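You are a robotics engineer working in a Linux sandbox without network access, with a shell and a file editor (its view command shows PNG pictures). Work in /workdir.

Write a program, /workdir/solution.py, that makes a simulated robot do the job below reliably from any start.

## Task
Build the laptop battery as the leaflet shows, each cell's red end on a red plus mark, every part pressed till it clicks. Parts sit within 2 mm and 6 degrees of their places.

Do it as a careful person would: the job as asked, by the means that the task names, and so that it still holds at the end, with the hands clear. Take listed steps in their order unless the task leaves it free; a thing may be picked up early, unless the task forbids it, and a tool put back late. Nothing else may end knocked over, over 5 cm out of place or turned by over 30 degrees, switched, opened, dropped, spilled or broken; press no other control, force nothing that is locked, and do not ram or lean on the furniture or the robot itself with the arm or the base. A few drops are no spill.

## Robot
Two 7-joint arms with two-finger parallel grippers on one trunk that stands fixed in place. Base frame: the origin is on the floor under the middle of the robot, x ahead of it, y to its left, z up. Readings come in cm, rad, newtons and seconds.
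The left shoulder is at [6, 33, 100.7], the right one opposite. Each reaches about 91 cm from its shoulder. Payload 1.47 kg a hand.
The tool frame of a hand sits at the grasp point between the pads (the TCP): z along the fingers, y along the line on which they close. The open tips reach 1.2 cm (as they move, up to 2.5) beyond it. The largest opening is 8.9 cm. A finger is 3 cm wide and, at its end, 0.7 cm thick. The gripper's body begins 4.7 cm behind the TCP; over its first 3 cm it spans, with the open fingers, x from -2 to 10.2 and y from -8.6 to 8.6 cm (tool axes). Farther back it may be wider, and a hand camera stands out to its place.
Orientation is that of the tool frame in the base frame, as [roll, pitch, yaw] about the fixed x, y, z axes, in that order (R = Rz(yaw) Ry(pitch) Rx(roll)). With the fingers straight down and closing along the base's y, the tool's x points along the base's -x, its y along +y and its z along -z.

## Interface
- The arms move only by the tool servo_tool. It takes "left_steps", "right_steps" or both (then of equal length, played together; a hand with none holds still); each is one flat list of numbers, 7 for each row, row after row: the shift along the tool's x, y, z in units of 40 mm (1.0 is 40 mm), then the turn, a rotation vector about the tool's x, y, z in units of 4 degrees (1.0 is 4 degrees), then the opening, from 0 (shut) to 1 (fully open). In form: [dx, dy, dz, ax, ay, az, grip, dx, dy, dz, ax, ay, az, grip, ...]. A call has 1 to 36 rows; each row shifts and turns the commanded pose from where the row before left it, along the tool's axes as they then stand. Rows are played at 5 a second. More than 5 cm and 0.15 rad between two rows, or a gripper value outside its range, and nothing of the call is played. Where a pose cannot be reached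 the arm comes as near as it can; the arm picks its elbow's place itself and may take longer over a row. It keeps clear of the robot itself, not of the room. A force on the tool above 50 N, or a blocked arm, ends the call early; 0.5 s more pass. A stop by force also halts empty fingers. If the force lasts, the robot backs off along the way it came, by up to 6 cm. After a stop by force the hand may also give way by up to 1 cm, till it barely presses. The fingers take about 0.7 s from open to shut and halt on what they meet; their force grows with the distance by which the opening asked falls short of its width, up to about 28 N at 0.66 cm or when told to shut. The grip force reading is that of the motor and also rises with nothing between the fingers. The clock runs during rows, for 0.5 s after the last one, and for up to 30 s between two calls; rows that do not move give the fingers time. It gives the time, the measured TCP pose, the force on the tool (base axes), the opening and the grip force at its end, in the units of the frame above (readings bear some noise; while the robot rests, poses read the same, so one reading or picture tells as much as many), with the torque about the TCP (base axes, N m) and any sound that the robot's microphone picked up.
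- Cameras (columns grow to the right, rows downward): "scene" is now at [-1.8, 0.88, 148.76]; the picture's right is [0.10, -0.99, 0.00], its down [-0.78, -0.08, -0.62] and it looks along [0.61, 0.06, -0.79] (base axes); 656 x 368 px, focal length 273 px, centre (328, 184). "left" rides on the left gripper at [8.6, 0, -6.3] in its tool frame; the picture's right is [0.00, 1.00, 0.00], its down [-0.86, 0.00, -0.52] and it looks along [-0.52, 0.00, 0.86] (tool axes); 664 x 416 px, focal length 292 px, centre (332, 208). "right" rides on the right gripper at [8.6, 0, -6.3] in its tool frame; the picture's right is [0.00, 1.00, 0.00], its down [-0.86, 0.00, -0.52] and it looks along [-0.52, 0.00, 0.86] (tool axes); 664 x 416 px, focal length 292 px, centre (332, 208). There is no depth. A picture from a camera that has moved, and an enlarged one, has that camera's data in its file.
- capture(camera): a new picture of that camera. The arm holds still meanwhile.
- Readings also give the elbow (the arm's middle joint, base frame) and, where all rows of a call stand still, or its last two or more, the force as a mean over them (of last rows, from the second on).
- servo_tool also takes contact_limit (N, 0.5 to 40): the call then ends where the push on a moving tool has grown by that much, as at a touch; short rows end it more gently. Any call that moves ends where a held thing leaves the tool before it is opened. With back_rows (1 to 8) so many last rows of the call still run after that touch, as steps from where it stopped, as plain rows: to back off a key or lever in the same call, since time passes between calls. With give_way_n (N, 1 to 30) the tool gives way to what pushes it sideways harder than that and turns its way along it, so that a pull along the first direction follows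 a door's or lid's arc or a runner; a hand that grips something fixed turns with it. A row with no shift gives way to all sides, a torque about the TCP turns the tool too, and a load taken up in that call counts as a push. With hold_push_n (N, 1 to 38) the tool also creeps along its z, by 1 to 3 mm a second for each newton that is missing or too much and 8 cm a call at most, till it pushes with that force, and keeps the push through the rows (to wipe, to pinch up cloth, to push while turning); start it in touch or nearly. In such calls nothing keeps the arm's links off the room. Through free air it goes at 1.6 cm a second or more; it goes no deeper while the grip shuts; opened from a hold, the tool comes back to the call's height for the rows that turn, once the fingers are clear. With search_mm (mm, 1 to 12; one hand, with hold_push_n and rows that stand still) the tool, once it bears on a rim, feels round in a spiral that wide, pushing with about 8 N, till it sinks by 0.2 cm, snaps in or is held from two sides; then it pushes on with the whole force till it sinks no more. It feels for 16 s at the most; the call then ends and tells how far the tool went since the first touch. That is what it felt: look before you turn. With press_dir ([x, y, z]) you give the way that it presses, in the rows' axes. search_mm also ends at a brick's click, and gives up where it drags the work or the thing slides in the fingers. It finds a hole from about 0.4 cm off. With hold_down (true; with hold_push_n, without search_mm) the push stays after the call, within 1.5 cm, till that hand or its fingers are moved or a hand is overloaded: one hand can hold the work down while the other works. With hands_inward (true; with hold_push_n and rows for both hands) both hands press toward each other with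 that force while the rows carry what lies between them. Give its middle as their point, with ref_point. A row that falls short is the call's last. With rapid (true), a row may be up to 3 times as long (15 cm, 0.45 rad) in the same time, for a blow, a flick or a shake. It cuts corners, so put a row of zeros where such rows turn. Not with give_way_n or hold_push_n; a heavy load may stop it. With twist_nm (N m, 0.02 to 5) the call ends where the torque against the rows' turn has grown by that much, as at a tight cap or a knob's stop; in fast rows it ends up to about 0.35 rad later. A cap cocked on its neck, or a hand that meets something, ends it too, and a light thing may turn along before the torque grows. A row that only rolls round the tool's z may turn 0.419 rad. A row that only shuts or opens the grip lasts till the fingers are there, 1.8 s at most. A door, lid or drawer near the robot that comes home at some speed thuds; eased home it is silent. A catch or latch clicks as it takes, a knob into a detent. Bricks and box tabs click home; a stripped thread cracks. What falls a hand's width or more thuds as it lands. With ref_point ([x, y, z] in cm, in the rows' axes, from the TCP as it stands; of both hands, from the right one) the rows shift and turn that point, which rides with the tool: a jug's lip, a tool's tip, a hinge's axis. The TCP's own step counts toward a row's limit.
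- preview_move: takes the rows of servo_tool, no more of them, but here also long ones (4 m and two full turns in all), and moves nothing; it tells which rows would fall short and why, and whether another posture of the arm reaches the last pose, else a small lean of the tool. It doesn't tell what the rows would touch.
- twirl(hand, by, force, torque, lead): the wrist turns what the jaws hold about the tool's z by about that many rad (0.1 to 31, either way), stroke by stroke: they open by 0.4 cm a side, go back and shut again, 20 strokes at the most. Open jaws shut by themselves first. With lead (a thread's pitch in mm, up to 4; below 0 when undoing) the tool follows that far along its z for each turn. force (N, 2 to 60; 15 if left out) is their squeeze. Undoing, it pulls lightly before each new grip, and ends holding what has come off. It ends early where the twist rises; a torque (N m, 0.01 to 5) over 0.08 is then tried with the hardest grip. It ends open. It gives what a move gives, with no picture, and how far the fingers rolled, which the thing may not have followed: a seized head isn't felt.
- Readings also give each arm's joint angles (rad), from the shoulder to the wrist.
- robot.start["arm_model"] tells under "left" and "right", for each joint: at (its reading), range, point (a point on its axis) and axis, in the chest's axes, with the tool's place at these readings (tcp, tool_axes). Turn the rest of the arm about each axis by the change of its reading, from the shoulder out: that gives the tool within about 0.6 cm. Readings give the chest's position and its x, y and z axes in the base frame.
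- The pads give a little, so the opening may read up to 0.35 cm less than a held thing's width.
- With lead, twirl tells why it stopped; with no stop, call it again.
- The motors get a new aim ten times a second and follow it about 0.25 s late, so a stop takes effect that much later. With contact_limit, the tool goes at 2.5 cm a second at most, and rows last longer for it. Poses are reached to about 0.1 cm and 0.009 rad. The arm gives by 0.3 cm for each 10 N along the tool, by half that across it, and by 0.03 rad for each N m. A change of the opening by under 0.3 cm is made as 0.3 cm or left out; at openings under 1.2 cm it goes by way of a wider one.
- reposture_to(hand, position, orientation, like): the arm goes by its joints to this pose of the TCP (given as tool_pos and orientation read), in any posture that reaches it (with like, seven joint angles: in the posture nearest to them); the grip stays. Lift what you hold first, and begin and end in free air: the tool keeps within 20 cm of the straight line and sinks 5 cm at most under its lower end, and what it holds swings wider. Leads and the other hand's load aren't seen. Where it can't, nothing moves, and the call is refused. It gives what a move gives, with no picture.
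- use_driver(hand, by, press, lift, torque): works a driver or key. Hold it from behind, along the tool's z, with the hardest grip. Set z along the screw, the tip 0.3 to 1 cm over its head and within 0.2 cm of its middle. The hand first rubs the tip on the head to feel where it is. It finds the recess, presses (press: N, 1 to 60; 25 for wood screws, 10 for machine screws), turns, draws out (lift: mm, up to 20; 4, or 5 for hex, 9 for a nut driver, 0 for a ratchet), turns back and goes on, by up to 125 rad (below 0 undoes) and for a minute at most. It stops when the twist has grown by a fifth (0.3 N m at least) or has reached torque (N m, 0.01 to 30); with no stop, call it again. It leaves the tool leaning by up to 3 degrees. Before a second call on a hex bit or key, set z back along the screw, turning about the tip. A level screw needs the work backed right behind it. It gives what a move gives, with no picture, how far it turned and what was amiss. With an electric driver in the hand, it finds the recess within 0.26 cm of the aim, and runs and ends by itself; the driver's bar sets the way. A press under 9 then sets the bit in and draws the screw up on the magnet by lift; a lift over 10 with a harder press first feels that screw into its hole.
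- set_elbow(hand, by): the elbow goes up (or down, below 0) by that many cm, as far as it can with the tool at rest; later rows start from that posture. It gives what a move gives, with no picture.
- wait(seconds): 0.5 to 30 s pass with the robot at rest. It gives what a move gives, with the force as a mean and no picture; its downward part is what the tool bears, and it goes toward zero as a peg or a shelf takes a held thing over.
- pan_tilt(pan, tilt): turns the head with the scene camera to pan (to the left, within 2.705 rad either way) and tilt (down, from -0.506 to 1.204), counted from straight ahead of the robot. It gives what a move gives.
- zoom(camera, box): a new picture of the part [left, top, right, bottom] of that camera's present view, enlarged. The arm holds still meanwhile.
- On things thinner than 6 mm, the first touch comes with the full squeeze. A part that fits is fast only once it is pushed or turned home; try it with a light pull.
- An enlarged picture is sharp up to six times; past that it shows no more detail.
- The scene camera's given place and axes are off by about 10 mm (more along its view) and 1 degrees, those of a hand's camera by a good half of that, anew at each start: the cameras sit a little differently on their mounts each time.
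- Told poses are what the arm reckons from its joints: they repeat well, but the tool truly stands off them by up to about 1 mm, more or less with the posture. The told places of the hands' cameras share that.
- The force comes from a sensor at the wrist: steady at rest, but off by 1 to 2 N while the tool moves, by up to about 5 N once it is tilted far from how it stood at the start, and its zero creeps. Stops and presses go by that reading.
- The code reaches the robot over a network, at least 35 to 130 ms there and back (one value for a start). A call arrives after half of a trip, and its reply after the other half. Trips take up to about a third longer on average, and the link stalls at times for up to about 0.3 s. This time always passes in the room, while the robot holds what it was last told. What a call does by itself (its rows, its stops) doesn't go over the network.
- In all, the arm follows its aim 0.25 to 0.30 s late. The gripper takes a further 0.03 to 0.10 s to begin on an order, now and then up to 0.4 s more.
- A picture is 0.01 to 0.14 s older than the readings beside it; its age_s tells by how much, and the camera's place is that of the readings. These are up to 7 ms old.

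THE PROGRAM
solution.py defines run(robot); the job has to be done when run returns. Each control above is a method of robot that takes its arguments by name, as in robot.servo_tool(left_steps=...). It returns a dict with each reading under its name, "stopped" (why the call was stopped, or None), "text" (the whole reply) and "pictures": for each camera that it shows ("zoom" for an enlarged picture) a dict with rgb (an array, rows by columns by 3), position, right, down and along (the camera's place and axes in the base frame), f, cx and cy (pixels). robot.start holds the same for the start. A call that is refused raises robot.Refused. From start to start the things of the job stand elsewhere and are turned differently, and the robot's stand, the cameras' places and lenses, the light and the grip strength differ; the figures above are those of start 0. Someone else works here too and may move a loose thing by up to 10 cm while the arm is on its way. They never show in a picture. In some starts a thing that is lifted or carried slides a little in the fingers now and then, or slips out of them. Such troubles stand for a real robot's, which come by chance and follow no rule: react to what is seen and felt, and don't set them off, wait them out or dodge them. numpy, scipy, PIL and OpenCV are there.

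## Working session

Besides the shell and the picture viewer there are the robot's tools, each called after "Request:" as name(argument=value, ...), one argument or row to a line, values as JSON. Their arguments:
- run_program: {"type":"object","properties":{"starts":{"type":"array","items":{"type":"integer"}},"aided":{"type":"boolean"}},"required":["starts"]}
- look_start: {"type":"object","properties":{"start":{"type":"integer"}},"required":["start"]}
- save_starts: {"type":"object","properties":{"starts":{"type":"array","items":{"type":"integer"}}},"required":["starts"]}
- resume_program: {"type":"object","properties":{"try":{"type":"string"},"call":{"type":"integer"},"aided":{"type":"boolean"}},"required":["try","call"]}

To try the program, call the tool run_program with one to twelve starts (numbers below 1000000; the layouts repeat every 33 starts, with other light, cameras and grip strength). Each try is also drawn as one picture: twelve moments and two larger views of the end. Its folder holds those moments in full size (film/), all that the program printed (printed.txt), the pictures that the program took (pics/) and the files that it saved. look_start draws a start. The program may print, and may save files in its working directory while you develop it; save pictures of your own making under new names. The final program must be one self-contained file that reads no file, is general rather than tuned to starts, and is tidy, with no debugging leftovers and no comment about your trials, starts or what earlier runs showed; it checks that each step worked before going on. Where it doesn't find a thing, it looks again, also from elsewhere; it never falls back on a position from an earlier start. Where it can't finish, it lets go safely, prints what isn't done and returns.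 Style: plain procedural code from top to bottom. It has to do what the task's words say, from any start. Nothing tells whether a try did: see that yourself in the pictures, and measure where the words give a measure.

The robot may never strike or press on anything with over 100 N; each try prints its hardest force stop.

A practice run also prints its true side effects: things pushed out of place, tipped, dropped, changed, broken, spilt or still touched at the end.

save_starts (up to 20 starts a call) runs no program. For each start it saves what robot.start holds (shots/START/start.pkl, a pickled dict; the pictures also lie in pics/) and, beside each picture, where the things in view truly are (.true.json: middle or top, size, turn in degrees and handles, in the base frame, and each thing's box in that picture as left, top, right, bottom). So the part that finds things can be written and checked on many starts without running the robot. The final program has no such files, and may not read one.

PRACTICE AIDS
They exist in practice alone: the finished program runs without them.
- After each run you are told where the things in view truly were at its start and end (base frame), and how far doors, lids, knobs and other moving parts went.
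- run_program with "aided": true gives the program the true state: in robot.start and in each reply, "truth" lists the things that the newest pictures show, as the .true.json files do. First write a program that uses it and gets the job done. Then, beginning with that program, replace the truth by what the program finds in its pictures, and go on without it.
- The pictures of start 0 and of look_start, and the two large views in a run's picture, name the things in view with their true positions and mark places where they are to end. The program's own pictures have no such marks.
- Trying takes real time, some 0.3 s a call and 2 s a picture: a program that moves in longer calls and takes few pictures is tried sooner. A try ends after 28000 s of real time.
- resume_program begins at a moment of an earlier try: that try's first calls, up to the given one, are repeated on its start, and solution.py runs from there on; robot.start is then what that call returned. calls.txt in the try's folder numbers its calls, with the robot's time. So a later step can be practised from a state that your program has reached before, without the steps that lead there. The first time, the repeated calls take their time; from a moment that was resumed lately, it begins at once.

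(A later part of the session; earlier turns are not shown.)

```bash
cd /workdir && cat src/g_map.py src/h_look.py
```

```text
# ---------------------------------------------------------------- what lies on the bench

def bench_view(view, level, cell):
    return top_view(view, raised(world["bench"], level), BENCH, cell)


def note_leaflet(view):
    """Notes, for each strip of the bench, where the leaflet's foot stands behind the work board."""
    image, valid, xy = bench_view(view, TABLE_LEVEL, MAP_CELL)
    paper = (image[..., 2] < 1.02 * image[..., :2].mean(axis=2)) & (image[..., 1] > 0.45)
    paper = morph(paper & valid & (xy[..., 1] > WORK_BOARD[3] + 0.6), cv2.MORPH_OPEN, 0.5, MAP_CELL)
    for sheet in blobs(paper, MAP_CELL, 12, np.inf):
        foot = minimum_filter1d(np.where(sheet, xy[..., 1], np.inf).min(axis=0), 15)
        world["leaflet"] = np.minimum(world["leaflet"], foot)


def height_map(without=None, loose=True):
    """The height of whatever stands on the bench, in the tray's frame."""
    ys = np.arange(BENCH[2] + MAP_CELL / 2, BENCH[3], MAP_CELL)
    heights = np.clip((ys[:, None] - world["leaflet"]) * LEAFLET_SLOPE, 0, LEAFLET_HEIGHT) + TABLE_LEVEL
    solids = [grid(area[:2], area[2:4], area[4:]) for area in FITTINGS]
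    for part in world["seated"] + [part for part in world["loose"] if loose and part is not without]:
        frame = inverse(world["bench"]) @ part["pose"]
        solids.append(apply(frame, corners(HALF[part["kind"]])))
        if part["kind"] == "lid":
            solids.append(apply(frame, corners(RIDGE_HALF) + RIDGE_MIDDLE))
    tops = np.full(heights.shape, TABLE_LEVEL, np.float32)
    for solid in sorted(solids, key=lambda solid: solid[:, 2].max()):
        cells = ((solid[:, :2] - (BENCH[0], BENCH[2])) / MAP_CELL).astype(np.int32)
        cv2.fillConvexPoly(tops, cv2.convexHull(cells), solid[:, 2].max())
    return np.maximum(heights, tops).astype(np.float32)


def widened(heights, margin):
    size = 2 * round(margin / MAP_CELL) + 1
    return cv2.dilate(heights, cv2.getStructuringElement(cv2.MORPH_ELLIPSE, (size, size)))


def headroom(heights, points):
    """How high each point (base frame) stands over the height map."""
    local = apply(inverse(world["bench"]), points)
    cells = ((local[..., :2] - (BENCH[0], BENCH[2])) / MAP_CELL).astype(int)
    cells = np.clip(cells, 0, np.array(heights.shape[::-1]) - 1)
    return local[..., 2] - heights[cells[..., 1], cells[..., 0]]


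def match_pattern(kind, shares, valid, cell):
    """For each pixel, how well the part's pattern lies there, and at what heading."""
    size = int(np.hypot(*HALF[kind][:2]) / cell) + 5
    offsets = np.stack(np.meshgrid(*[np.arange(-size, size + 1) * cell] * 2), axis=-1) @ (1, 1j)

    def mean_over(image, local, area, margin=0.0):
        inside = (ramp(np.minimum(local.real - area[0], area[1] - local.real) + margin, -cell / 2, cell / 2)
                  * ramp(np.minimum(local.imag - area[2], area[3] - local.imag) + margin, -cell / 2, cell / 2))
        return cv2.filter2D(image, -1, (inside / inside.sum()).astype(np.float32), borderType=cv2.BORDER_CONSTANT)

    headings = np.arange(0, 360 if len(PATTERNS[kind]) > 1 else 180, 10)
    scores = []
    for degrees in headings:
        local = offsets * np.exp(-1j * np.radians(degrees))
        gains = [mean_over(shares[colour], local, area) - least for colour, least, *area in PATTERNS[kind]]
        if kind == "foot":
            gains[0] -= 1.5 * ramp(mean_over(shares["grey"], local, PATTERNS[kind][0][2:], 0.9), 0.55, 1)
        scores.append(np.where(np.min(gains, axis=0) > 0, np.mean(gains, axis=0), 0))
    return np.max(scores, axis=0) * valid, headings[np.argmax(scores, axis=0)]


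def hides(view, part, point, margin):
    """Whether the part, grown by the margin, covers the point in this view."""
    shape = project(view, apply(part["pose"], corners(np.array(HALF[part["kind"]]) + (margin, margin, 0))))
    return cv2.pointPolygonTest(cv2.convexHull(shape.astype(np.float32)), project(view, point).tolist(), False) > 0


def in_sight(view, part):
    half = np.array(HALF[part["kind"]]) + 0.3
    points = grid(np.linspace(-1, 1, 9), np.linspace(-1, 1, 3), (0,)) * half
    return sample(view["free"], project(view, apply(part["pose"], points))[None]).mean()


def seated_cover(view, colours):
    """1 where the seated parts' surfaces of these colours lie in the view."""
    cover = np.zeros(view["free"].shape, np.float32)
    for part in world["seated"]:
        for colour, points in SURFACES[part["kind"]]:
            if colour in colours:
                pixels = project(view, apply(part["pose"], points * 1.1))
                cv2.fillConvexPoly(cover, cv2.convexHull(pixels.astype(np.int32)), 1)
    return cover


def find_parts(view):
    """The loose parts that show in a view from above."""
    cell, level = 0.25, 1.0
    image, valid, xy = bench_view(view, level, cell)
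    valid &= xy[..., 1] < np.interp(xy[..., 0], np.linspace(*BENCH[:2], len(world["leaflet"])), world["leaflet"]) + 1
    left, top, width, height = cv2.boundingRect(valid.astype(np.uint8))
    image, valid, xy = (array[top:top + height, left:left + width] for array in (image, valid, xy))
    spots = apply(world["bench"], np.dstack([xy, np.full(valid.shape, level)]))
    ground = spots[..., 2] - headroom(widened(height_map(loose=False), 0.4), spots)
    shares = {colour: likeness(colour, image) * valid for pattern in PATTERNS.values() for colour, *_ in pattern}
    # Colours that the seated parts account for are only half as telling of a loose cell.
    for colour, alike in (("teal", ("teal", "green")), ("red", ("red",))):
        shares[colour] *= 1 - 0.5 * sample(seated_cover(view, alike), project(view, spots))

    # The feet differ from the work board by a faint tint only, so the board's own tint is taken out.
    bare = valid & (np.ptp(image, axis=2) < 0.04 * image[..., 1]) & (np.abs(ground - world["bench"][2, 3]) < 0.2)
    weight = bare[..., None] + np.full(3, 1e-3, np.float32)
    tint = cv2.GaussianBlur(np.where(bare[..., None], image, 1) * weight, (0, 0), 4 / cell)
    evened = image * cv2.GaussianBlur(weight, (0, 0), 4 / cell) / tint
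    shares["grey"] = ramp(likeness("grey", evened), 0.42, 0.72) * ramp(evened[..., 1], 0.45, 0.55) * valid

    eye, found = view["camera"][:3, 3], []
    riser = {"kind": "riser", "pose": world["bench"] @ pose(RISER_MIDDLE)}
    closed = any(part["kind"] == "lid" for part in world["seated"])
    for kind in PATTERNS:
        if sum(part["kind"] == kind for part in world["seated"]) == len(SEATS[kind]):
            continue
        scores, headings = match_pattern(kind, shares, valid, cell)
        highest = scores == cv2.dilate(scores, np.ones((5, 5), np.uint8))
        peaks = np.argwhere(highest & (scores > (0.15 if kind == "cell" else 0)))
        for spot in sorted(map(tuple, peaks), key=lambda spot: -scores[spot]):
            others = [part for part in found + world["seated"] * (kind != "cell") if part["kind"] == kind]
            if kind == "foot" and not closed:
                others = found + [{"kind": "tray", "pose": raised(world["bench"], HALF["tray"][2])}]
            if kind == "foot" and hides(view, riser, spots[spot], 0.35):
                continue
            if any(hides(view, other, spots[spot], 0.3 if other["kind"] == kind else 0.7) for other in others):
                continue
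            middle = eye + (spots[spot] - eye) * (ground[spot] + HALF[kind][2] - eye[2]) / (spots[spot][2] - eye[2])
            guess = pose(middle, world["bench"][:3, :3]) @ turned("z", headings[spot])
            if kind != "lid":
                fitted, share = fit_part(kind, guess, [view], (1, 1, 0.05, 0.5, 0.5, 20))
                found.append({"kind": kind, "pose": fitted if share > 0.4 else guess})
                continue
            # Patches of the tray can pass for the lid, so its outline has to fit well.
            fitted, share = best_fit(kind, lying_poses(kind, guess), [view], (1, 1, 0.05, 1, 0.5, 20))
            if share > 0.44:
                found.append({"kind": kind, "pose": fitted})
                break
    return [part for part in found if in_sight(view, part) > 0.85]


def note_parts(view):
    """Brings the list of loose parts up to date for the stretch of bench that the view shows."""
    note_leaflet(view)
    found = find_parts(view)
    kept = [old for old in world["loose"] if in_sight(view, old) < 1 and not any(
        new["kind"] == old["kind"] and hides(view, new, old["pose"][:3, 3], 0.4) for new in found)]
    world["loose"] = kept + found


# The sides from which a part is measured, from its heading: for each view, two good ones and two to make do with.
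SIDE_VIEWS = {"board": [(90, 90, 0, 180), (-90, -90, 180, 0)], "cell": [(90, -90, 0, 180)], "lid": [(90, -90, 0, 180)],
              "block": [(90, -90, 0, 180), (0, 180, 45, -135)], "foot": [(90, -90, 0, 180), (0, 180, 45, -135)]}


def lying_poses(kind, rough):
    """The ways in which a part seen from above at this rough pose may lie."""
    level = pose(rough[:3, 3]) @ turned("z", heading(rough[:3, 0]))
    if kind in ("block", "foot"):
        turns = [turned("zyz", [toward, 28, yaw - toward]) for toward in range(0, 360, 60) for yaw in (-20, 20)]
        turns += [turned("z", yaw) @ side for yaw in (-25, 0, 25) for side in (pose(), turned("x", 90), turned("y", 90))]
    else:
        turns = [turned("y", pitch) for pitch in (0, -10, 10) + (-22, 22, -34, 34) * (kind == "cell")]
        turns += [turned("x", roll) for roll in {"board": (45, -45, 90, -90), "lid": (15, -15), "cell": ()}[kind]]
    return [raised(level, rise) @ turn for rise in (0, -0.7, 0.7, 1.4) for turn in turns]


def unrolled(frame):
    """The frame rolled about its x until its y lies level and its z points upward."""
    return frame @ turned("x", np.degrees(np.arctan2(-frame[2, 1], frame[2, 2])))


def settle(kind, frame):
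    """Of the poses in which a cell or a foot looks the same, the most upright one.
    A foot that the robot has laid down itself is known to lie as it was laid."""
    if kind == "cell":
        return unrolled(frame)
    laid = [other[:3, 2] for other in world["laid"] if np.linalg.norm(other[:2, 3] - frame[:2, 3]) < 2]
    top = np.array([0, 0, 0.4]) + (laid[-1] if laid else 0)
    return frame @ turned("x", 180) if kind == "foot" and frame[:3, 2] @ top < 0 else frame


def best_fit(kind, guesses, views, slack):
    return max((fit_part(kind, guess, views, slack) for guess in guesses), key=lambda fit: fit[1])


def locate(kind, rough, views):
    """The part's whole pose from views of several sides, and how well it fits them."""
    slack = (2, 2, 2, 0.1 if kind == "cell" else 30, 30, 30)
    frame, share = best_fit(kind, lying_poses(kind, rough), views, slack)
    if kind == "cell" and share < 0.7 or kind == "board" and abs(frame[2, 1]) > TIPPED:
        # Among other cells, or on edge, a long part's ends and faces are easily mixed up.
        flips = [pose((x, 0, PLATE_LEVEL)) @ turned("xz", [roll, yaw]) @ pose((0, 0, -PLATE_LEVEL))
                 for x, roll, yaw in grid((0, -1.2, 1.2), (0, 180), (0, 180))]
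        frame = best_fit(kind, [frame @ flip for flip in flips], views, slack)[0]
    frame, share = fit_part(kind, frame, views, slack, 0.25)
    up = max(np.vstack([frame[:3, :3].T, -frame[:3, :3].T]), key=lambda axis: axis[2])
    if kind in ("block", "foot") and angle(up, (0, 0, 1)) < 5:
        # So slight a tilt of so small a part is an error of the fit: it lies flat.
        frame = pose(frame[:3, 3], Rotation.from_rotvec(np.cross(up, (0, 0, 1))).as_matrix() @ frame[:3, :3])
    return settle(kind, frame), share


def block_sense(frame, views):
    """Which way up and round the block lies, by its dark fins; None while they do not show."""
    across = np.linspace(-0.6, 0.6, 31)
    patches = [(1, (0, 0, 1), grid(np.linspace(0.75, 1.25, 12), across, (0.8,)).reshape(12, 31, 3)),
               (1, (1, 0, 0), grid((1.39,), across, np.linspace(0.3, 0.7, 12)).reshape(31, 12, 3).swapaxes(0, 1)),
               (-1, (1, 0, 0), grid((1.39,), across, np.linspace(-0.72, -0.5, 12)).reshape(31, 12, 3).swapaxes(0, 1))]
    options = [frame @ turned("zx", [yaw, roll]) for yaw in (0, 180) for roll in (0, 90, 180, 270)]
    scores = np.zeros(len(options))
    for number, option in enumerate(options):
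        for sign, normal, points in patches:
            ripples = []
            for view in views:
                pixels, sight = project(view, apply(option, points)), view["camera"][:3, 3] - option[:3, 3]
                facing = angle(option[:3, :3] @ normal, sight / np.linalg.norm(sight)) < 68
                if facing and sample(view["free"], pixels).all():
                    profile = sample(view["rgb"], pixels)[..., 0].mean(axis=0)
                    ripples.append(np.abs(profile[2:] - profile[:-2]).mean() / profile.mean())
            if ripples:
                scores[number] += sign * (ramp(max(ripples), 0.05, 0.15) - 0.3)
    second, best = np.argsort(scores)[-2:]
    return options[best] if scores[best] > max(0.6, scores[second] + 0.5) else None


def picture_of(robot, hand, kind, frame, margin):
    return photograph(robot, hand, apply(frame, corners(np.array(HALF[kind]) + (margin, margin, 0))))


def survey(robot, wide=False):
    """Looks the whole bench over; a wide survey also looks from other places."""
    for hand in hands_in_turn():
        take_over(robot, hand)
        set_jaws(robot, hand, FULL_OPENING)
        side = np.sign(apply(inverse(world["bench"]), arms[hand]["point"][0])[0])
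        for x, y in ((32, -5), (30, 14), (6, 14), (6, -6), (10, -18)) if wide else ((19, 6), (19, -14)):
            if look_down(robot, hand, apply(world["bench"], (side * x, y, 0)), 32, (0, 20, -20, 180)):
                note_parts(photograph(robot, hand))


def examine(robot, hand, part):
    """Finds the part afresh from above, then measures it from two or three sides.
    Gives its new entry in the list of loose parts, or None if it is not there."""
    kind, middle = part["kind"], part["pose"][:3, 3]
    distance = 26 if kind == "lid" else 20
    outward = heading(middle - arms[hand]["point"][0])
    along = heading(part["pose"][:3, 0])
    yaws = [outward + turn for turn in (0, 45, -45, 90, -90, 135, -135)]
    if kind in ("lid", "board"):
        yaws = sorted((along + 90, along - 90), key=lambda yaw: -np.cos(np.radians(yaw - outward))) + yaws
    take_over(robot, hand)
    set_jaws(robot, hand, FULL_OPENING)
    if not look_down(robot, hand, middle, distance, yaws):
        return None
    note_parts(photograph(robot, hand))
    near = [other for other in world["loose"]
            if other["kind"] == kind and np.linalg.norm((other["pose"][:3, 3] - middle)[:2]) < 3]
    if near:
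        part = min(near, key=lambda other: np.linalg.norm(other["pose"][:3, 3] - middle))
    elif kind in ("lid", "board"):
        # Tipped over, these show poorly from straight above: the side views decide.
        world["loose"].append(part)
    else:
        return None
    rough, along = part["pose"], heading(part["pose"][:3, 0])
    views = [picture_of(robot, hand, kind, rough, 2.5)]
    for sides in along + np.array(SIDE_VIEWS[kind]):
        if any(look_from(robot, hand, rough[:3, 3], distance, pair) for pair in (sides[:2], sides[2:])):
            views.append(picture_of(robot, hand, kind, rough, 2.5))
    frame, share = locate(kind, rough, views)
    if share < 0.5:
        return None
    if kind == "block":
        sensed = block_sense(frame, views)
        for side in (180, 0, -90, 90):
            if sensed is None and look_from(robot, hand, frame[:3, 3], distance, [heading(frame[:3, 0]) + side], -12):
                views.append(picture_of(robot, hand, kind, frame, 2.0))
                sensed = block_sense(frame, views)
        if sensed is None:
            return None
        frame = sensed
    # Whatever else was taken to lie in the same place was a patch of this part.
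    part["pose"] = frame
    world["loose"] = [part] + [other for other in world["loose"] if np.any(
        np.abs(apply(inverse(frame), other["pose"][:3, 3])) > np.array(HALF[kind]) + 0.4)]
    return part
```

```bash
cd /workdir && cat src/i_plan.py
```

```text
# ---------------------------------------------------------------- choosing a grasp

def within_reach(hand, *goals):
    return all(posture(hand, goal) is not None for goal in goals)


def seating_poses(kind, seat, held, leeway=0.0):
    """The tool poses that put the held part into the seat with the fingers clear of the tray."""
    in_part = inverse(held)
    width = 2 * np.abs(in_part[:3, 1]) @ (RIDGE_HALF if kind == "lid" else HALF[kind])
    tips = apply(in_part, grid((-1.6, 1.6), (0,), (tip_reach(width),)))
    lowest, least, most = SEAT_GRIP[kind]
    crosswise = abs(in_part[1, 1]) > 0.97 or kind in ("block", "foot") and abs(in_part[0, 1]) > 0.97
    if (not crosswise or in_part[2, 2] > -0.87 or tips[:, 2].min() < lowest - 0.05 - leeway
            or not least - 0.1 - leeway < tips[:, 0].mean() < most + 0.1 + leeway):
        return []
    return [seat @ turned("z", yaw) @ in_part for yaw in ((0, 180) if kind == "foot" else (0,))]


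def resting_leans(kind, held, width):
    """The tool's (cost, pitch, roll) with which the held part can be set down, best first.
    A part that does not end upright will have to be rolled over again."""
    if kind == "board" and abs(held[1, 2]) > TIPPED:
        # Leaned toward its bare side, a board that is held on edge falls flat.
        return [(0.0, 0, max((35, -35), key=lambda roll: (tool_turn(0, 0, roll) @ held)[2, 2]))]
    options = []
    for pitch in range(-20, 70, 5):
        tool = tool_turn(0, pitch)
        up = (tool @ held)[2, :3]
        if kind == "cell":
            up = np.array([up[0], 0.0, np.hypot(up[1], up[2])])
        # The part settles on the face through which its weight points.
        leaning = np.abs(up) / HALF[kind]
        other, face = np.argsort(leaning)[1:]
        tilt = np.degrees(np.arccos(min(abs(up[face]), 1.0)))
        settles = leaning[other] < 0.65 * leaning[face] and tilt < (12 if kind in ("cell", "lid") else 35)
        rolls = (1.6, 1, 0 if up[2] > 0 else 2)[face]
        drop = bottom(kind, tool @ held) - apply(tool, grid((-1.6, 1.6), (0,), (tip_reach(width),)))[:, 2].min()
        if settles and drop < 0.15:
            options.append((8 * rolls + 0.08 * tilt + 0.01 * abs(pitch) + 5 * max(drop + 0.1, 0), pitch, 0))
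    return sorted(options)


def bottom(kind, frame):
    """The height of the part's lowest point."""
    if kind == "cell":
        return frame[2, 3] - abs(frame[2, 0]) * HALF[kind][0] - np.hypot(*frame[2, 1:3]) * HALF[kind][1]
    return frame[2, 3] - np.abs(frame[2, :3]) @ HALF[kind]


def grip_frames(kind, frame):
    """The pairs of sides that the fingers can take: a frame with y across them and z upward,
    the half sizes in that frame, and whether the fingers meet them along a line only."""
    axes = np.vstack([np.eye(3), -np.eye(3)])
    for middle, half, ways in GRIPS.get(kind, [((0, 0, 0), HALF[kind], "xyz")]):
        if kind == "board" and ways == "y" and abs(frame[2, 1]) > TIPPED:
            # A leaning board is taken across its outermost edges, a steep one by its upper half.
            level = raised(unrolled(frame), 0.3 if abs(frame[2, 1]) > 0.8 else -0.3)
            for yaw in (0, 180):
                yield level @ turned("z", yaw), np.abs(level[:3, :3].T @ frame[:3, :3]) @ half, True
            continue
        for name, across in zip("xyzxyz", axes):
            up = max((axis for axis in axes if axis @ across == 0), key=lambda axis: frame[2, :3] @ axis)
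            if name in ways and abs(frame[2, :3] @ across) < 0.62:
                turn = np.stack([np.cross(across, up), across, up], axis=1)
                yield frame @ pose(middle, turn), np.abs(turn.T) @ half, kind == "cell" and name != "x"


def grasp_options(part):
    """Every grasp that takes enough of the part and clears its surroundings, cheapest first:
    (cost, tool pose, opening, width, the part's pose in the tool's frame once gripped)."""
    kind = part["kind"]
    heights = height_map(without=part)
    tight, roomy = widened(heights, 0.1), widened(heights, 0.4)
    lowest = SEAT_GRIP[kind][0] - (RIDGE_MIDDLE[2] if kind == "lid" else 0)
    shifts = {"lid": (0, 1.8, 3.7), "board": (0, 0.7, 1.4, 2.1), "cell": (0, 0.9, 1.8)}.get(kind, (0, 0.5, 1.0))
    pitches = (0, 7, 14, 21, 28) + (45, 55) * (kind in ("board", "block", "foot"))
    options = []
    for frame, half, round_sides in grip_frames(kind, part["pose"]):
        width = 2 * half[1]
        narrowest = 2 * HALF[kind][2] if round_sides else width
        rolls = (0, 7, 14, 20) if round_sides else (0, 3, 6) if kind == "lid" else (0, 6)
        roll_cost = 0.04 if round_sides else 0.5 if kind == "lid" else 0.2
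        face = (grid(np.linspace(-half[0], half[0], 27), (0,), np.linspace(-0.24, 0, 5)) if round_sides else
                grid(np.linspace(-half[0], half[0], 27), (half[1],), np.linspace(-half[2], half[2], 9)))
        face_area = 2 * half[0] * (0.53 if round_sides else 2 * half[2])
        choices = grid(np.unique(np.outer(pitches, (1, -1))), np.unique(np.outer(rolls, (1, -1))),
                       np.unique(np.outer(shifts, (1, -1))), lowest + np.array([-0.75, -0.45, -0.2, 0, 0.15, 0.35]))
        pitch, roll, shift, low = choices.T
        turns = Rotation.from_euler("XY", np.c_[180 + roll, pitch], degrees=True).as_matrix()
        for gap, gap_cost in ((0.6, 0.0), (0.3, 0.4)):
            opening = width + 2 * gap
            fingers = np.einsum("nij,pj->npi", turns, finger_points(opening, narrowest))
            depth = (low - fingers[..., 2].min(axis=1)) / turns[:, 2, 2]
            origins = np.outer(shift, (1, 0, 0)) + depth[:, None] * turns[:, :, 2]
            areas = []
            for side in (1, -1):
                on_pad = np.einsum("nji,npj->npi", turns, face * (1, side, 1) - origins[:, None])
                covered = ramp(np.abs(on_pad[..., 0]), 1.65, 1.45) * ramp(on_pad[..., 2] - tip_reach(width), -0.05, -0.15)
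                areas.append(covered.mean(axis=1) * face_area)
            area = np.min(areas, axis=0)
            fingers = apply(frame, fingers + origins[:, None])
            body = apply(frame, np.einsum("nij,pj->npi", turns, body_points(opening)) + origins[:, None])
            allowed = (area > 0.5) & (headroom(tight, fingers).min(axis=1) > 0.08) & (headroom(roomy, body).min(axis=1) > 0)
            if kind == "board" and width > 3:
                allowed &= apply(inverse(part["pose"]), fingers)[..., 2].min(axis=1) > PLATE_LEVEL + 0.13
            cost = (gap_cost + 0.025 * np.abs(pitch) + roll_cost * np.abs(roll) + 0.2 * np.abs(shift)
                    + 3 * np.maximum(1.1 - area, 0) + 0.3 * np.abs(low - lowest) + 0.3 * (width > 2.2)
                    + 1.5 * ramp(headroom(roomy, fingers).min(axis=1), 0.14, 0.0))
            for k in np.flatnonzero(allowed):
                square = pose((shift[k], 0, 0)) @ tool_turn(0, pitch[k]) @ pose((0, 0, depth[k]))
                options.append((cost[k], frame @ pose(origins[k], turns[k]), opening, width,
                                inverse(frame @ square) @ part["pose"]))
    return sorted(options, key=lambda option: option[0])


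def backed_off(tool, by):
    """The tool moved as nearly upward as it can with the part staying between the fingers."""
    way = np.array([0.0, 0.0, 1.0]) - tool[2, 1] * tool[:3, 1]
    return pose(by * way / np.linalg.norm(way)) @ tool


def plan_grasp(part, seat):
    """The cheapest grasp and hand, preferring those from which the part can go straight
    into its seat: (hand, tool pose, opening, width, held pose), or None."""
    kind, best, least = part["kind"], None, np.inf
    for cost, tool, opening, width, held in grasp_options(part):
        if cost >= least:
            break
        cost += 2 * sum(np.linalg.norm((tool - missed) * (3, 3, 3, 1)) < 0.9 for missed in world["missed"])
        for hand in HANDS:
            own = cost + 0.2 * (hand != world["hand"])
            if own >= least or np.linalg.norm(apply(tool, (0, 0, -24.7)) - arms[hand]["point"][0]) > 73:
                continue
            goals = seating_poses(kind, tray[hand] @ pose(seat), held)
            direct = any(within_reach(hand, goal, raised(goal, HOVER)) for goal in goals)
            if not direct and own + RELAY_COST < least:
                own += RELAY_COST + min([option[0] for option in resting_leans(kind, held, width)] + [np.inf])
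            elif not direct:
                continue
            if own < least and within_reach(hand, tool, backed_off(tool, APPROACH)):
                best, least = (hand, tool, opening, width, held), own
    return best


def resting_places(hand, kind, held, width):
    """Tool poses that lay the held part on a free stretch of the work board, best first."""
    heights = height_map()
    flat = np.abs(heights) < 0.01
    room = -cv2.distanceTransform(flat.astype(np.uint8), cv2.DIST_L2, 5) * MAP_CELL
    heights = widened(heights, 0.4)
    hand_points = np.vstack([finger_points(width + 1.2, width)[::3] + (0, 0, -0.3), body_points(width + 1.2)])
    spots = apply(world["bench"], grid(np.arange(-30, 31, 1.5), np.arange(-16, 13, 1.0), (0,)))
    remote = np.array([max(span(either, spot) for either in HANDS) for spot in spots])
    spot_cost = 0.15 * np.maximum(remote - 62, 0) + 0.01 * np.linalg.norm(spots - world["bench"][:3, 3], axis=1)
    for laid in world["laid"]:
        spot_cost += 0.4 * (np.linalg.norm(spots - laid[:3, 3], axis=1) < 4)
    options = []
    for cost, pitch, roll in resting_leans(kind, held, width)[:3]:
        for yaw in range(0, 360, 30):
            turn = tool_turn(yaw, pitch, roll)
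            lowest = min(bottom(kind, turn @ held), apply(turn, hand_points)[:, 2].min() - 0.05)
            tool = pose(-(turn @ held)[:3, 3] * (1, 1, 0) - (0, 0, lowest)) @ turn
            outline_points = apply(tool, cargo_points(kind, held)) * (1, 1, 0)
            free = headroom(room, spots[:, None] + outline_points).min(axis=1)
            fits = headroom(heights, spots[:, None] + apply(tool, hand_points)).min(axis=1) > 0
            costs = cost + spot_cost + np.maximum(2.6 - free, 0) + 0.1 * abs(np.sin(np.radians(2 * yaw)))
            order = [k for k in np.argsort(costs) if fits[k] and free[k] > 0.5]
            options += [(costs[k], pose(spots[k]) @ tool) for k in order[:40:4]]
    for _, tool in sorted(options, key=lambda option: option[0]):
        if within_reach(hand, tool, raised(tool, HOVER + 0.5)):
            yield tool
```

```bash
cd /workdir && cat src/j_act.py src/z_dev.py
```

```text
# ---------------------------------------------------------------- handling a part

def holding(hand, kind, width):
    """Whether the fingers stand as wide as the part; a board may have turned on edge between them."""
    return (0.5 if kind == "board" else width - 0.45) < now[hand + "_opening"] < width + 0.45


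def ease_off(robot, hand):
    sunk = read_tool(hand)[2, 3] - aim[hand][2, 3]
    if sunk > 0.12:
        servo(robot, hand, raised(aim[hand], sunk))


def let_go(robot, hand, opening, rise):
    set_jaws(robot, hand, min(opening, FULL_OPENING))
    servo(robot, hand, backed_off(aim[hand], rise), step=0.8)


def pick(robot, hand, part, tool, opening, width, level):
    """Takes the part and lifts its underside to the level; tells whether it is in the hand."""
    kind = part["kind"]
    take_over(robot, hand)
    set_jaws(robot, hand, opening)
    if not travel(robot, hand, backed_off(tool, APPROACH)):
        world["missed"].append(tool)
        return False
    view = picture_of(robot, hand, kind, part["pose"], 1.5)
    frame, share = fit_part(kind, part["pose"], [view], (1, 1, 0.03, 0.7, 0.7, 15), axes=world["bench"])
    if share < 0.45 or np.linalg.norm(frame[:3, 3] - part["pose"][:3, 3]) > 0.6:
        return False
    tool = frame @ inverse(part["pose"]) @ tool
    servo(robot, hand, backed_off(tool, APPROACH - 1))
    servo(robot, hand, tool, step=0.3, contact_limit=5)
    if np.linalg.norm(read_tool(hand)[:3, 3] - tool[:3, 3]) < 0.3:
        set_jaws(robot, hand, 0.0)
    if jaws[hand] > 0 or not holding(hand, kind, width):
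        world["missed"].append(tool)
        let_go(robot, hand, opening, APPROACH)
        return False
    world["loose"] = [other for other in world["loose"] if other is not part]
    clicks.clear()
    servo(robot, hand, raised(aim[hand], max(level - bottom(kind, frame), 2.0)), step=0.6)
    return True


def fit_held(kind, view, held, width):
    """The held part's pose in the view, and how well it fits.  One view tells little about
    distance, so a slide in the fingers is believed only on clear evidence."""
    slack = (0.4, 0.15, 0.25, 5.0 if kind == "lid" else 0.7, 3.0, 1.5)
    pad = pose((0, 0, tip_reach(width) - 0.3))
    fits = []
    for x, z, pitch in grid((0, -0.6, 0.6), (0, 0.4), (0, -12, 12)):
        slid = pad @ pose((x, 0, z)) @ turned("y", pitch) @ inverse(pad) @ held
        frame, share = fit_part(kind, view["tool"] @ slid, [view], slack, swell=0.05, axes=view["tool"])
        fits.append((share - 0.13 * np.hypot(x, z) - 0.012 * abs(pitch), frame, share))
    return max(fits, key=lambda fit: fit[0])[1:]


def measure_held(robot, hand, kind, held, width):
    """The part's pose relative to the commanded tool as a picture shows it, or None if it is gone."""
    if not holding(hand, kind, width):
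        return None
    view = picture_of(robot, hand, kind, aim[hand] @ held, 1.2)
    frame, share = fit_held(kind, view, held, width)
    commanded = pose(aim[hand][:3, 3], view["tool"][:3, :3])
    return inverse(commanded) @ frame if share > 0.45 and holding(hand, kind, width) else None


def set_down(robot, hand, kind, held, width):
    """Lays the held part on a free spot, or where the hand is if no such spot can be reached."""
    cargo = cargo_points(kind, held)
    for tool in itertools.islice(resting_places(hand, kind, held, width), 12):
        if travel(robot, hand, raised(tool, HOVER + 0.5), cargo) or not holding(hand, kind, width):
            break
    if holding(hand, kind, width):
        height = bottom(kind, aim[hand] @ held) - world["bench"][2, 3]
        feel(robot, hand, raised(aim[hand], -height - 1.2))
        world["laid"].append(read_tool(hand) @ held)
        world["loose"].append({"kind": kind, "pose": world["laid"][-1]})
    let_go(robot, hand, now[hand + "_opening"] + 0.8, APPROACH)


def force_on(hand):
    return np.array(now[hand + "_contact_force"])


def press(robot, hand, at_rest, newtons, lowest):
    """Pushes down from a touch, yielding sideways, until a click, that force or that height."""
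    for _ in range(30):
        push = force_on(hand) - at_rest
        if clicks or push[2] > newtons or read_tool(hand)[2, 3] < lowest:
            return
        servo(robot, hand, pose((*np.clip(0.012 * push[:2], -0.06, 0.06), -0.12)) @ aim[hand])


def over_seat(hand, goal):
    return read_tool(hand)[2, 3] - goal[2, 3]


def press_home(robot, kind, seat):
    """Presses on the part with shut fingers, unless it lies too high to be in its seat.
    Tells whether it was pressed."""
    top = RIDGE_MIDDLE[2] + RIDGE_HALF[2] if kind == "lid" else HALF[kind][2]
    for lean, hand in itertools.product((0, 12, -12), hands_in_turn()):
        tips = tray[hand] @ pose(seat) @ pose((0, 0, top + 0.7 * abs(np.sin(np.radians(lean)))))
        goals = [tips @ tool_turn(yaw, roll=lean) @ pose((0, 0, -tip_reach(0))) for yaw in (0, 180)]
        for goal in sorted(goals, key=lambda goal: -goal[:3, 0] @ aim[hand][:3, 0]):
            if not within_reach(hand, goal):
                continue
            take_over(robot, hand)
            set_jaws(robot, hand, 0.0)
            if go_over(robot, hand, raised(goal, 2.5)):
                at_rest = force_on(hand)
                high = feel(robot, hand, raised(goal, PROUD[kind] + 0.4), step=0.2)
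                low = not high and feel(robot, hand, raised(goal, -0.5), step=0.06)
                low = low and over_seat(hand, goal) < PROUD[kind] + 0.28
                if low:
                    press(robot, hand, at_rest, HARDEST_PRESS, goal[2, 3] - 1.0)
                servo(robot, hand, raised(goal, HOVER), step=0.8)
                return low
    return False


def go_over(robot, hand, goal, cargo=np.zeros((0, 3))):
    """Makes a small correction in a straight line and a long move by the joints."""
    if np.linalg.norm(goal[:3, 3] - aim[hand][:3, 3]) < 2.5 and np.linalg.norm(goal[:3, :3] - aim[hand][:3, :3]) < 0.4:
        return servo(robot, hand, goal)
    return travel(robot, hand, goal, cargo)


def lower_into(robot, hand, kind, goal, width):
    """Lowers the held part into its seat and lets go; tells whether it went in.
    Where it comes to rest on a rim, it is eased down, or else tried a little to each side."""
    at_rest = force_on(hand)
    along, across = tray[hand][:3, :2].T
    # The block goes down a little ahead of its stop rib and is then slid back to it.
    ahead, axes = (0.25 * along, [across]) if kind == "block" else (0 * along, [across, along])
    for offset in [0 * along] + [side * by * axis for by in (0.09, 0.18, 0.27) for axis in axes for side in (1, -1)]:
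        spot = pose(ahead + offset) @ goal
        servo(robot, hand, raised(spot, PROUD[kind] + 1.5))
        touched = feel(robot, hand, raised(spot, -0.5))
        if not touched or not holding(hand, kind, width) or over_seat(hand, goal) > 1.6:
            break
        if over_seat(hand, goal) > PROUD[kind] + 0.25:
            press(robot, hand, at_rest, 9, goal[2, 3] + PROUD[kind] + 0.1)
        if over_seat(hand, goal) < PROUD[kind] + 0.3:
            ease_off(robot, hand)
            if kind == "block":
                feel(robot, hand, pose((0, 0, 0.15) - ahead) @ aim[hand], step=0.06)
                # Opened between the contact plates, the fingers would wedge there and lift the tray.
                servo(robot, hand, raised(aim[hand], 0.2))
            let_go(robot, hand, width + 0.6, HOVER)
            return True
        servo(robot, hand, raised(spot, over_seat(hand, goal) + 0.4))
    servo(robot, hand, raised(goal, HOVER))
    return False


def insert(robot, hand, kind, seat, held, width):
    """Brings the held part into its seat.  Gives "in", "set down" where it has to be taken
    another way, or "amiss" where it was lost or did not go in."""
    target = tray[hand] @ pose(seat)
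    measured, tried = False, False
    for _ in range(5):
        goals = [goal for goal in seating_poses(kind, target, held, 0.3) if within_reach(hand, goal)]
        goals.sort(key=lambda goal: -goal[:3, 0] @ aim[hand][:3, 0])
        cargo = cargo_points(kind, held)
        goal = next((goal for goal in goals if go_over(robot, hand, raised(goal, HOVER), cargo)), None)
        if goal is None or not holding(hand, kind, width):
            break
        if measured:
            if lower_into(robot, hand, kind, goal, width):
                return "in"
            measured, tried = False, True
        else:
            seen = measure_held(robot, hand, kind, held, width)
            if seen is None:
                break
            held, measured = seen, True
    if not holding(hand, kind, width):
        return "amiss"
    set_down(robot, hand, kind, held, width)
    return "amiss" if tried else "set down"


# ---------------------------------------------------------------- the steps of the leaflet

def lies_in(kind, frame, target, proud):
    """Whether the part lies level in its seat, no higher over it than proud."""
    local = inverse(target) @ frame
    turn = angle(local[:3, 0], (1, 0, 0))
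    turn = min(turn, 180 - turn) if kind == "foot" else turn
    upright = kind == "cell" or angle(local[:3, 2], (0, 0, 1)) < 8
    return np.linalg.norm(local[:2, 3]) < 0.35 and abs(local[2, 3]) < proud + 0.35 and turn < 6 and upright


def sits_in_seat(robot, kind, seat):
    """Looks from two or more sides whether the part sits in its seat."""
    for hand in hands_in_turn():
        target = tray[hand] @ pose(seat)
        along, views = heading(target[:3, 0]), []
        take_over(robot, hand)
        set_jaws(robot, hand, FULL_OPENING)
        for sides, pitch in (((90, -90), CAMERA_PITCH), ((-90, 90), 5), ((0, 180), 5), ((180, 0), 5)):
            if look_from(robot, hand, target[:3, 3], 22, along + np.array(sides), pitch):
                views.append(picture_of(robot, hand, kind, target, 2.5))
            if len(views) > 1:
                frame, share = fit_part(kind, target, views, (1, 1, 1, 0.1 if kind == "cell" else 3, 3, 10), 0.4)
                if share > 0.53 and lies_in(kind, frame, target, 0.1):
                    return True
    return False


def choose_part(kind, seat, spurned):
    """The loose part of this kind to take next, and the hand to look at it with."""
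    place = apply(world["bench"], seat)

    def effort(choice):
        part, hand = choice
        middle = part["pose"][:3, 3]
        local = apply(inverse(world["bench"]), middle)
        on_tray = np.all(np.abs(local[:2]) < np.array(HALF["tray"][:2]) + HALF[kind][0])
        off_board = local[2] < 0.3
        far = max(span(hand, middle), span(hand, place)) > 71
        tries = sum(np.linalg.norm(middle - spot) < 2 for spot in spurned)
        return span(hand, middle) + 0.1 * span(hand, place) + 10 * far + 30 * (off_board + tries) - 50 * on_tray

    return min(((part, hand) for part in world["loose"] if part["kind"] == kind for hand in HANDS),
               key=effort, default=(None, None))


def install(robot, kind, seat):
    """Puts one part of this kind into the seat; tells whether it clicked home there."""
    spurned, surveys, pressed = [], 0, False
    clicks.clear()
    world["laid"].clear()
    for _ in range(18):
        part, hand = choose_part(kind, seat, spurned)
        found = part and examine(robot, hand, part)
        if not found:
            spurned += [part["pose"][:3, 3]] if part else []
            survey(robot, wide=surveys % 2 == 1)
            surveys += 1
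            continue
        placed = lies_in(kind, found["pose"], tray[hand] @ pose(seat), PROUD[kind])
        if placed and (clicks or not pressed):
            world["loose"] = [other for other in world["loose"] if other is not found]
            outcome = "in"
        else:
            if placed and kind == "foot":
                # A foot that lies in its seat and does not click lies on its back.
                found["pose"] = found["pose"] @ turned("x", 180)
            plan = plan_grasp(found, seat)
            if plan is None:
                spurned.append(found["pose"][:3, 3])
                continue
            hand, tool, opening, width, held = plan
            if not pick(robot, hand, found, tool, opening, width, bottom(kind, world["bench"] @ pose(seat)) + HOVER):
                continue
            outcome, pressed = insert(robot, hand, kind, seat, held, width), False
        if outcome == "in":
            world["seated"].append({"kind": kind, "pose": world["bench"] @ pose(seat)})
            pressed = bool(clicks) or press_home(robot, kind, seat)
            if clicks and sits_in_seat(robot, kind, seat):
                return True
            world["loose"].append(world["seated"].pop())
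        elif outcome == "amiss":
            survey(robot)
    return False


def stand_clear(robot):
    """Lays down whatever a hand still holds and draws both arms back."""
    for hand in HANDS:
        try:
            if jaws[hand] == 0 and now[hand + "_opening"] > 0.5:
                servo(robot, hand, raised(aim[hand], -20), step=0.5, contact_limit=3.5)
                let_go(robot, hand, now[hand + "_opening"] + 0.6, APPROACH)
            park(robot, hand)
        except (RuntimeError, robot.Refused) as trouble:
            print("Stopped:", trouble)


def run(robot):
    steps = [(kind, seat) for kind in SEATS for seat in SEATS[kind]]
    try:
        prepare(robot)
        survey(robot)
        while steps and install(robot, *steps[0]):
            steps.pop(0)
    except (RuntimeError, robot.Refused) as trouble:
        print("Stopped:", trouble)
    stand_clear(robot)
    print("Not done: " + ", ".join(kind for kind, _ in steps) if steps else "The battery is built.")


import pickle, time, traceback
_run = run
def run(robot):
    G = globals(); views = []; R2 = lambda v, n=2: np.round(np.asarray(v, float), n).tolist()
    t0 = time.time()
    if robot.start['clock'] < 1: G['RESUME'] = None
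    if isinstance(RESUME, list):
        import glob
        when = lambda r: float(open(min(glob.glob('/workdir/runs/%s*/calls.txt' % r[0]), key=len)).read().split('\n')[r[2] - 1].split()[1])
        G['RESUME'] = min(RESUME, key=lambda r: abs(when(r) - robot.start['clock'])); G['STOP'] = RESUME[1] + STOP
        print('resume', RESUME, when(RESUME), robot.start['clock'])
    out = open('say.txt', 'w', buffering=1)
    def say(*a): print('[%4.0f]' % now.get('clock', 0), *a, file=out)
    def wrap(name, after):
        f = G[name]
        def w(*a, **k):
            r = f(*a, **k); after(r, *a, **k); return r
        G[name] = w
    def tr(kind, frame):
        c = apply(frame, (0, 0, .45 * (kind == 'lid')))
        T = [t for t in now.get('truth') or [] if t['name'].split()[-1] == kind and 'work' not in t['name']]
        if not T: return ''
        t = min(T, key=lambda t: np.linalg.norm(t['centre'] - c))
        return 'ERR %s yaw %.0f tilt %s/%.0f' % (R2(c - t['centre']), (heading(frame[:3, 0]) - t['yaw'] + 90) % 180 - 90, t['tilt'], angle(frame[:3, 2], (0, 0, 1)))
    last = {'fit': (np.eye(4), 0)}
    def ph(v, robot, hand, points=None):
        if 'bench' in world:
            v['n'] = len(views)
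            views.append({**v, 'rgb': cv2.imencode('.png', np.round(v['rgb'] * white[hand]).astype(np.uint8))[1], 'free': None, 'opening': now[hand + '_opening'], 'truth': now.get('truth'), 'by': traceback.extract_stack()[-3].name + '/' + traceback.extract_stack()[-4].name, 'clock': now['clock'], 'aim': aim[hand]})
    wrap('photograph', ph)
    def fp(r, kind, guess, vs, slack, reach=0.6, swell=0, axes=None):
        last['fit'] = r; last.setdefault('all', []).append(r[1])
        if 'n' in vs[-1] and r[1] > views[vs[-1]['n']].get('share', -1): views[vs[-1]['n']].update(kind=kind, guess=guess, fit=r[0], share=r[1])
    wrap('fit_part', fp)
    wrap('prepare', lambda r, robot: say('prepared', {h: R2(tray[h][:3, 3]) for h in HANDS}))
    wrap('survey', lambda r, robot, wide=False: say('SURVEY', wide, ''.join(p['kind'][:2] + ' ' for p in world['loose'])))
    wrap('examine', lambda r, robot, hand, part: say('examine', hand, part['kind'], R2((r or part)['pose'][:3, 3], 1), 'v%d' % len(views), 'FAILED' if r is None else tr(r['kind'], r['pose']), 'sh %.2f' % last['fit'][1]))
    wrap('plan_grasp', lambda r, part, seat: say(' plan', 'NO PLAN' if r is None else '%s w%.1f gap%.1f lean%.0f roll%.0f tip%s' % (r[0], r[3], (r[2] - r[3]) / 2, angle(-r[1][:3, 2], (0, 0, 1)), np.degrees(np.arcsin(r[1][2, 1])), R2(apply(inverse(r[4]), (0, 0, tip_reach(r[3])))))))
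    wrap('pick', lambda r, robot, hand, part, *a: say(' pick', 'ok' if r else 'FAILED', 'sh %.2f' % last['fit'][1], 'shift', R2(last['fit'][0][:3, 3] - part['pose'][:3, 3]), 'open', now[hand + '_opening'], now.get('stopped')))
    def mh(r, robot, hand, kind, held, width):
        if r is None: return say(' held NONE', now[hand + '_opening'], 'v%d' % (len(views) - 1), R2(last['all'][-9:]))
        d = inverse(held) @ r; views[-1].update(held=held, width=width)
        say(' held v%d' % (len(views) - 1), R2(d[:3, 3]), R2(Rotation.from_matrix(d[:3, :3]).as_rotvec(degrees=True), 1), 'sh %.2f/%.2f' % (last['all'][-18], max(last['all'][-18:])), tr(kind, pose(aim[hand][:3, 3], views[-1]['tool'][:3, :3]) @ r), 'off', R2(views[-1]['tool'][:3, 3] - aim[hand][:3, 3]))
    wrap('measure_held', mh)
    def fe(r, robot, hand, goal, step=0):
        if 'bench' in world and (r or step == 0): say('  feel', r, 'over seat', R2(read_tool(hand)[:3, 3] - goal[:3, 3] - (0, 0, .5)), R2(force_on(hand), 1))
    wrap('feel', fe)
    forces = []
    wrap('force_on', lambda r, hand: forces.append(r))
    wrap('press', lambda r, robot, hand, rest, n, low: say('  press' if n > 20 else '  EASE to %.2f' % (read_tool(hand)[2, 3] - low), 'clicked' if clicks else 'SILENT' if n > 20 else '', [R2(f - rest, 0) for f in forces[-3:]]))
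    wrap('insert', lambda r, robot, hand, kind, seat, *a: say(' insert', r.upper() if r != 'in' else r))
    def si(r, robot, kind, seat):
        hand = world['hand']
        d = inverse(tray[hand] @ pose(seat)) @ last['fit'][0]
        say(' check v%d' % (len(views) - 1), r, R2(d[:3, 3]), R2(Rotation.from_matrix(d[:3, :3]).as_rotvec(degrees=True), 1), 'sh %.2f' % last['fit'][1], tr(kind, last['fit'][0]))
    wrap('sits_in_seat', si)
    def tk(r, reply):
        if reply.get('stopped') and 'as much as was asked' not in reply['stopped'] and 'sank and bears' not in reply['stopped']: say('   STOPPED', reply['stopped'][:150])
        if reply.get('heard') and reply['heard'] != 'snap': say('   HEARD', reply['heard'])
    wrap('take_readings', tk)
    rp = G['reposture']
    def reposture(robot, hand, goal, joints):
        before = np.array(now[hand + '_joint angles']); caller = traceback.extract_stack()[-2].name
        r = rp(robot, hand, goal, joints); off = np.abs(now[hand + '_joint angles'] - joints).max()
        if caller == 'glide' or off > 0.3: say('   repost', caller, r, 'before %.2f after %.2f' % (np.abs(before - joints).max(), off))
        return r
    G['reposture'] = reposture
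    calls = [RESUME[2] if RESUME else 0]
    spent = {}
    class Counted:
        def __getattr__(self, name):
            f = getattr(robot, name)
            if name == 'start' and RESUME:
                import glob, json
                return {'pictures': {h: {**json.load(open(min(glob.glob('/workdir/runs/%s*/pics/000_%s.json' % (RESUME[0], h)), key=len))), 'rgb': np.zeros((416, 664, 3))} for h in HANDS}}
            if name in ('start', 'Refused'): return f
            def c(*a, **k):
                calls[0] += 1; t = time.time()
                try: return f(*a, **k)
                except robot.Refused as e: say('   REFUSED', name, str(e)[:300]); raise
                finally: spent[name] = spent.get(name, np.zeros(2)) + (1, time.time() - t)
            return c
    inst = G['install']; state = ('tray', 'lens', 'mount', 'white', 'arms', 'world', 'aim', 'jaws')
    def install(robot, kind, seat):
        n = len(world['seated'])
        if n >= STOP: return False
        if RESUME and any(np.allclose(apply(world['bench'], seat), p['pose'][:3, 3]) for p in world['seated']): return True
        pickle.dump({k: G[k] for k in state}, open('snap%d.pkl' % n, 'wb'))
        say('== step', n, kind, 'call', calls[0])
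        return inst(robot, kind, seat)
    G['install'] = install
    ins = G['insert']; count = [0]
    def insert(*a):
        count[0] += 1
        if count[0] > len(world['seated']) + SPARE: raise RuntimeError('too many inserts')
        return ins(*a)
    G['insert'] = insert
    rng = np.random.default_rng(int(abs(robot.start['left_tool_pos'][0] * 1000)) + SEED)
    go = G['go_over']; drops = []
    def go_over(robot, hand, goal, cargo=np.zeros((0, 3))):
        if len(cargo) and np.linalg.norm(goal[:3, 3] - aim[hand][:3, 3]) > 3 and rng.random() < DROP and drops.count(len(world['seated'])) < 1:
            drops.append(len(world['seated']))
            part = rng.choice([0.0, 0.5, 0.7, 0.85, 0.93, 1.0])
            js = np.array(now[hand + '_joint angles']); je = posture(hand, goal)
            mid = forward(hand, js + part * (je - js))[0]
            ok = part == 0 or travel(robot, hand, mid, cargo)
            w = now[hand + '_opening']
            set_jaws(robot, hand, w + 0.8); servo(robot, hand, raised(aim[hand], 3)); set_jaws(robot, hand, 0.0)
            say('   TESTDROP', part, ok, R2(apply(inverse(world['bench']), apply(mid, (0, 0, 2.5))), 1))
            return False
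        return go(robot, hand, goal, cargo)
    G['go_over'] = go_over
    if RESUME:
        import glob
        d = pickle.load(open(min(glob.glob('/workdir/runs/%s*/snap%d.pkl' % RESUME[:2]), key=len), 'rb'))
        for k in state: G[k].update(d[k])
        world.setdefault('laid', [])
        count[0] = len(world['seated'])
        take_readings(robot.start)
        for h in HANDS:
            if np.linalg.norm(aim[h] - read_tool(h)) > 0.5: aim[h], jaws[h] = read_tool(h), now[h + '_opening']
        def first(robot, wide=False): G['survey'] = sv
        G['prepare'], sv, G['survey'] = lambda robot: None, G['survey'], first
    try:
        _run(Counted())
    finally:
        say('real %.0f s, cpu %.0f' % (time.time() - t0, time.process_time()), {k: R2(v, 0) for k, v in spent.items()})
        pickle.dump(dict(views=views, tray=tray, lens=lens, mount=mount, white=white, arms=arms, world=world), open('log.pkl', 'wb'))
```

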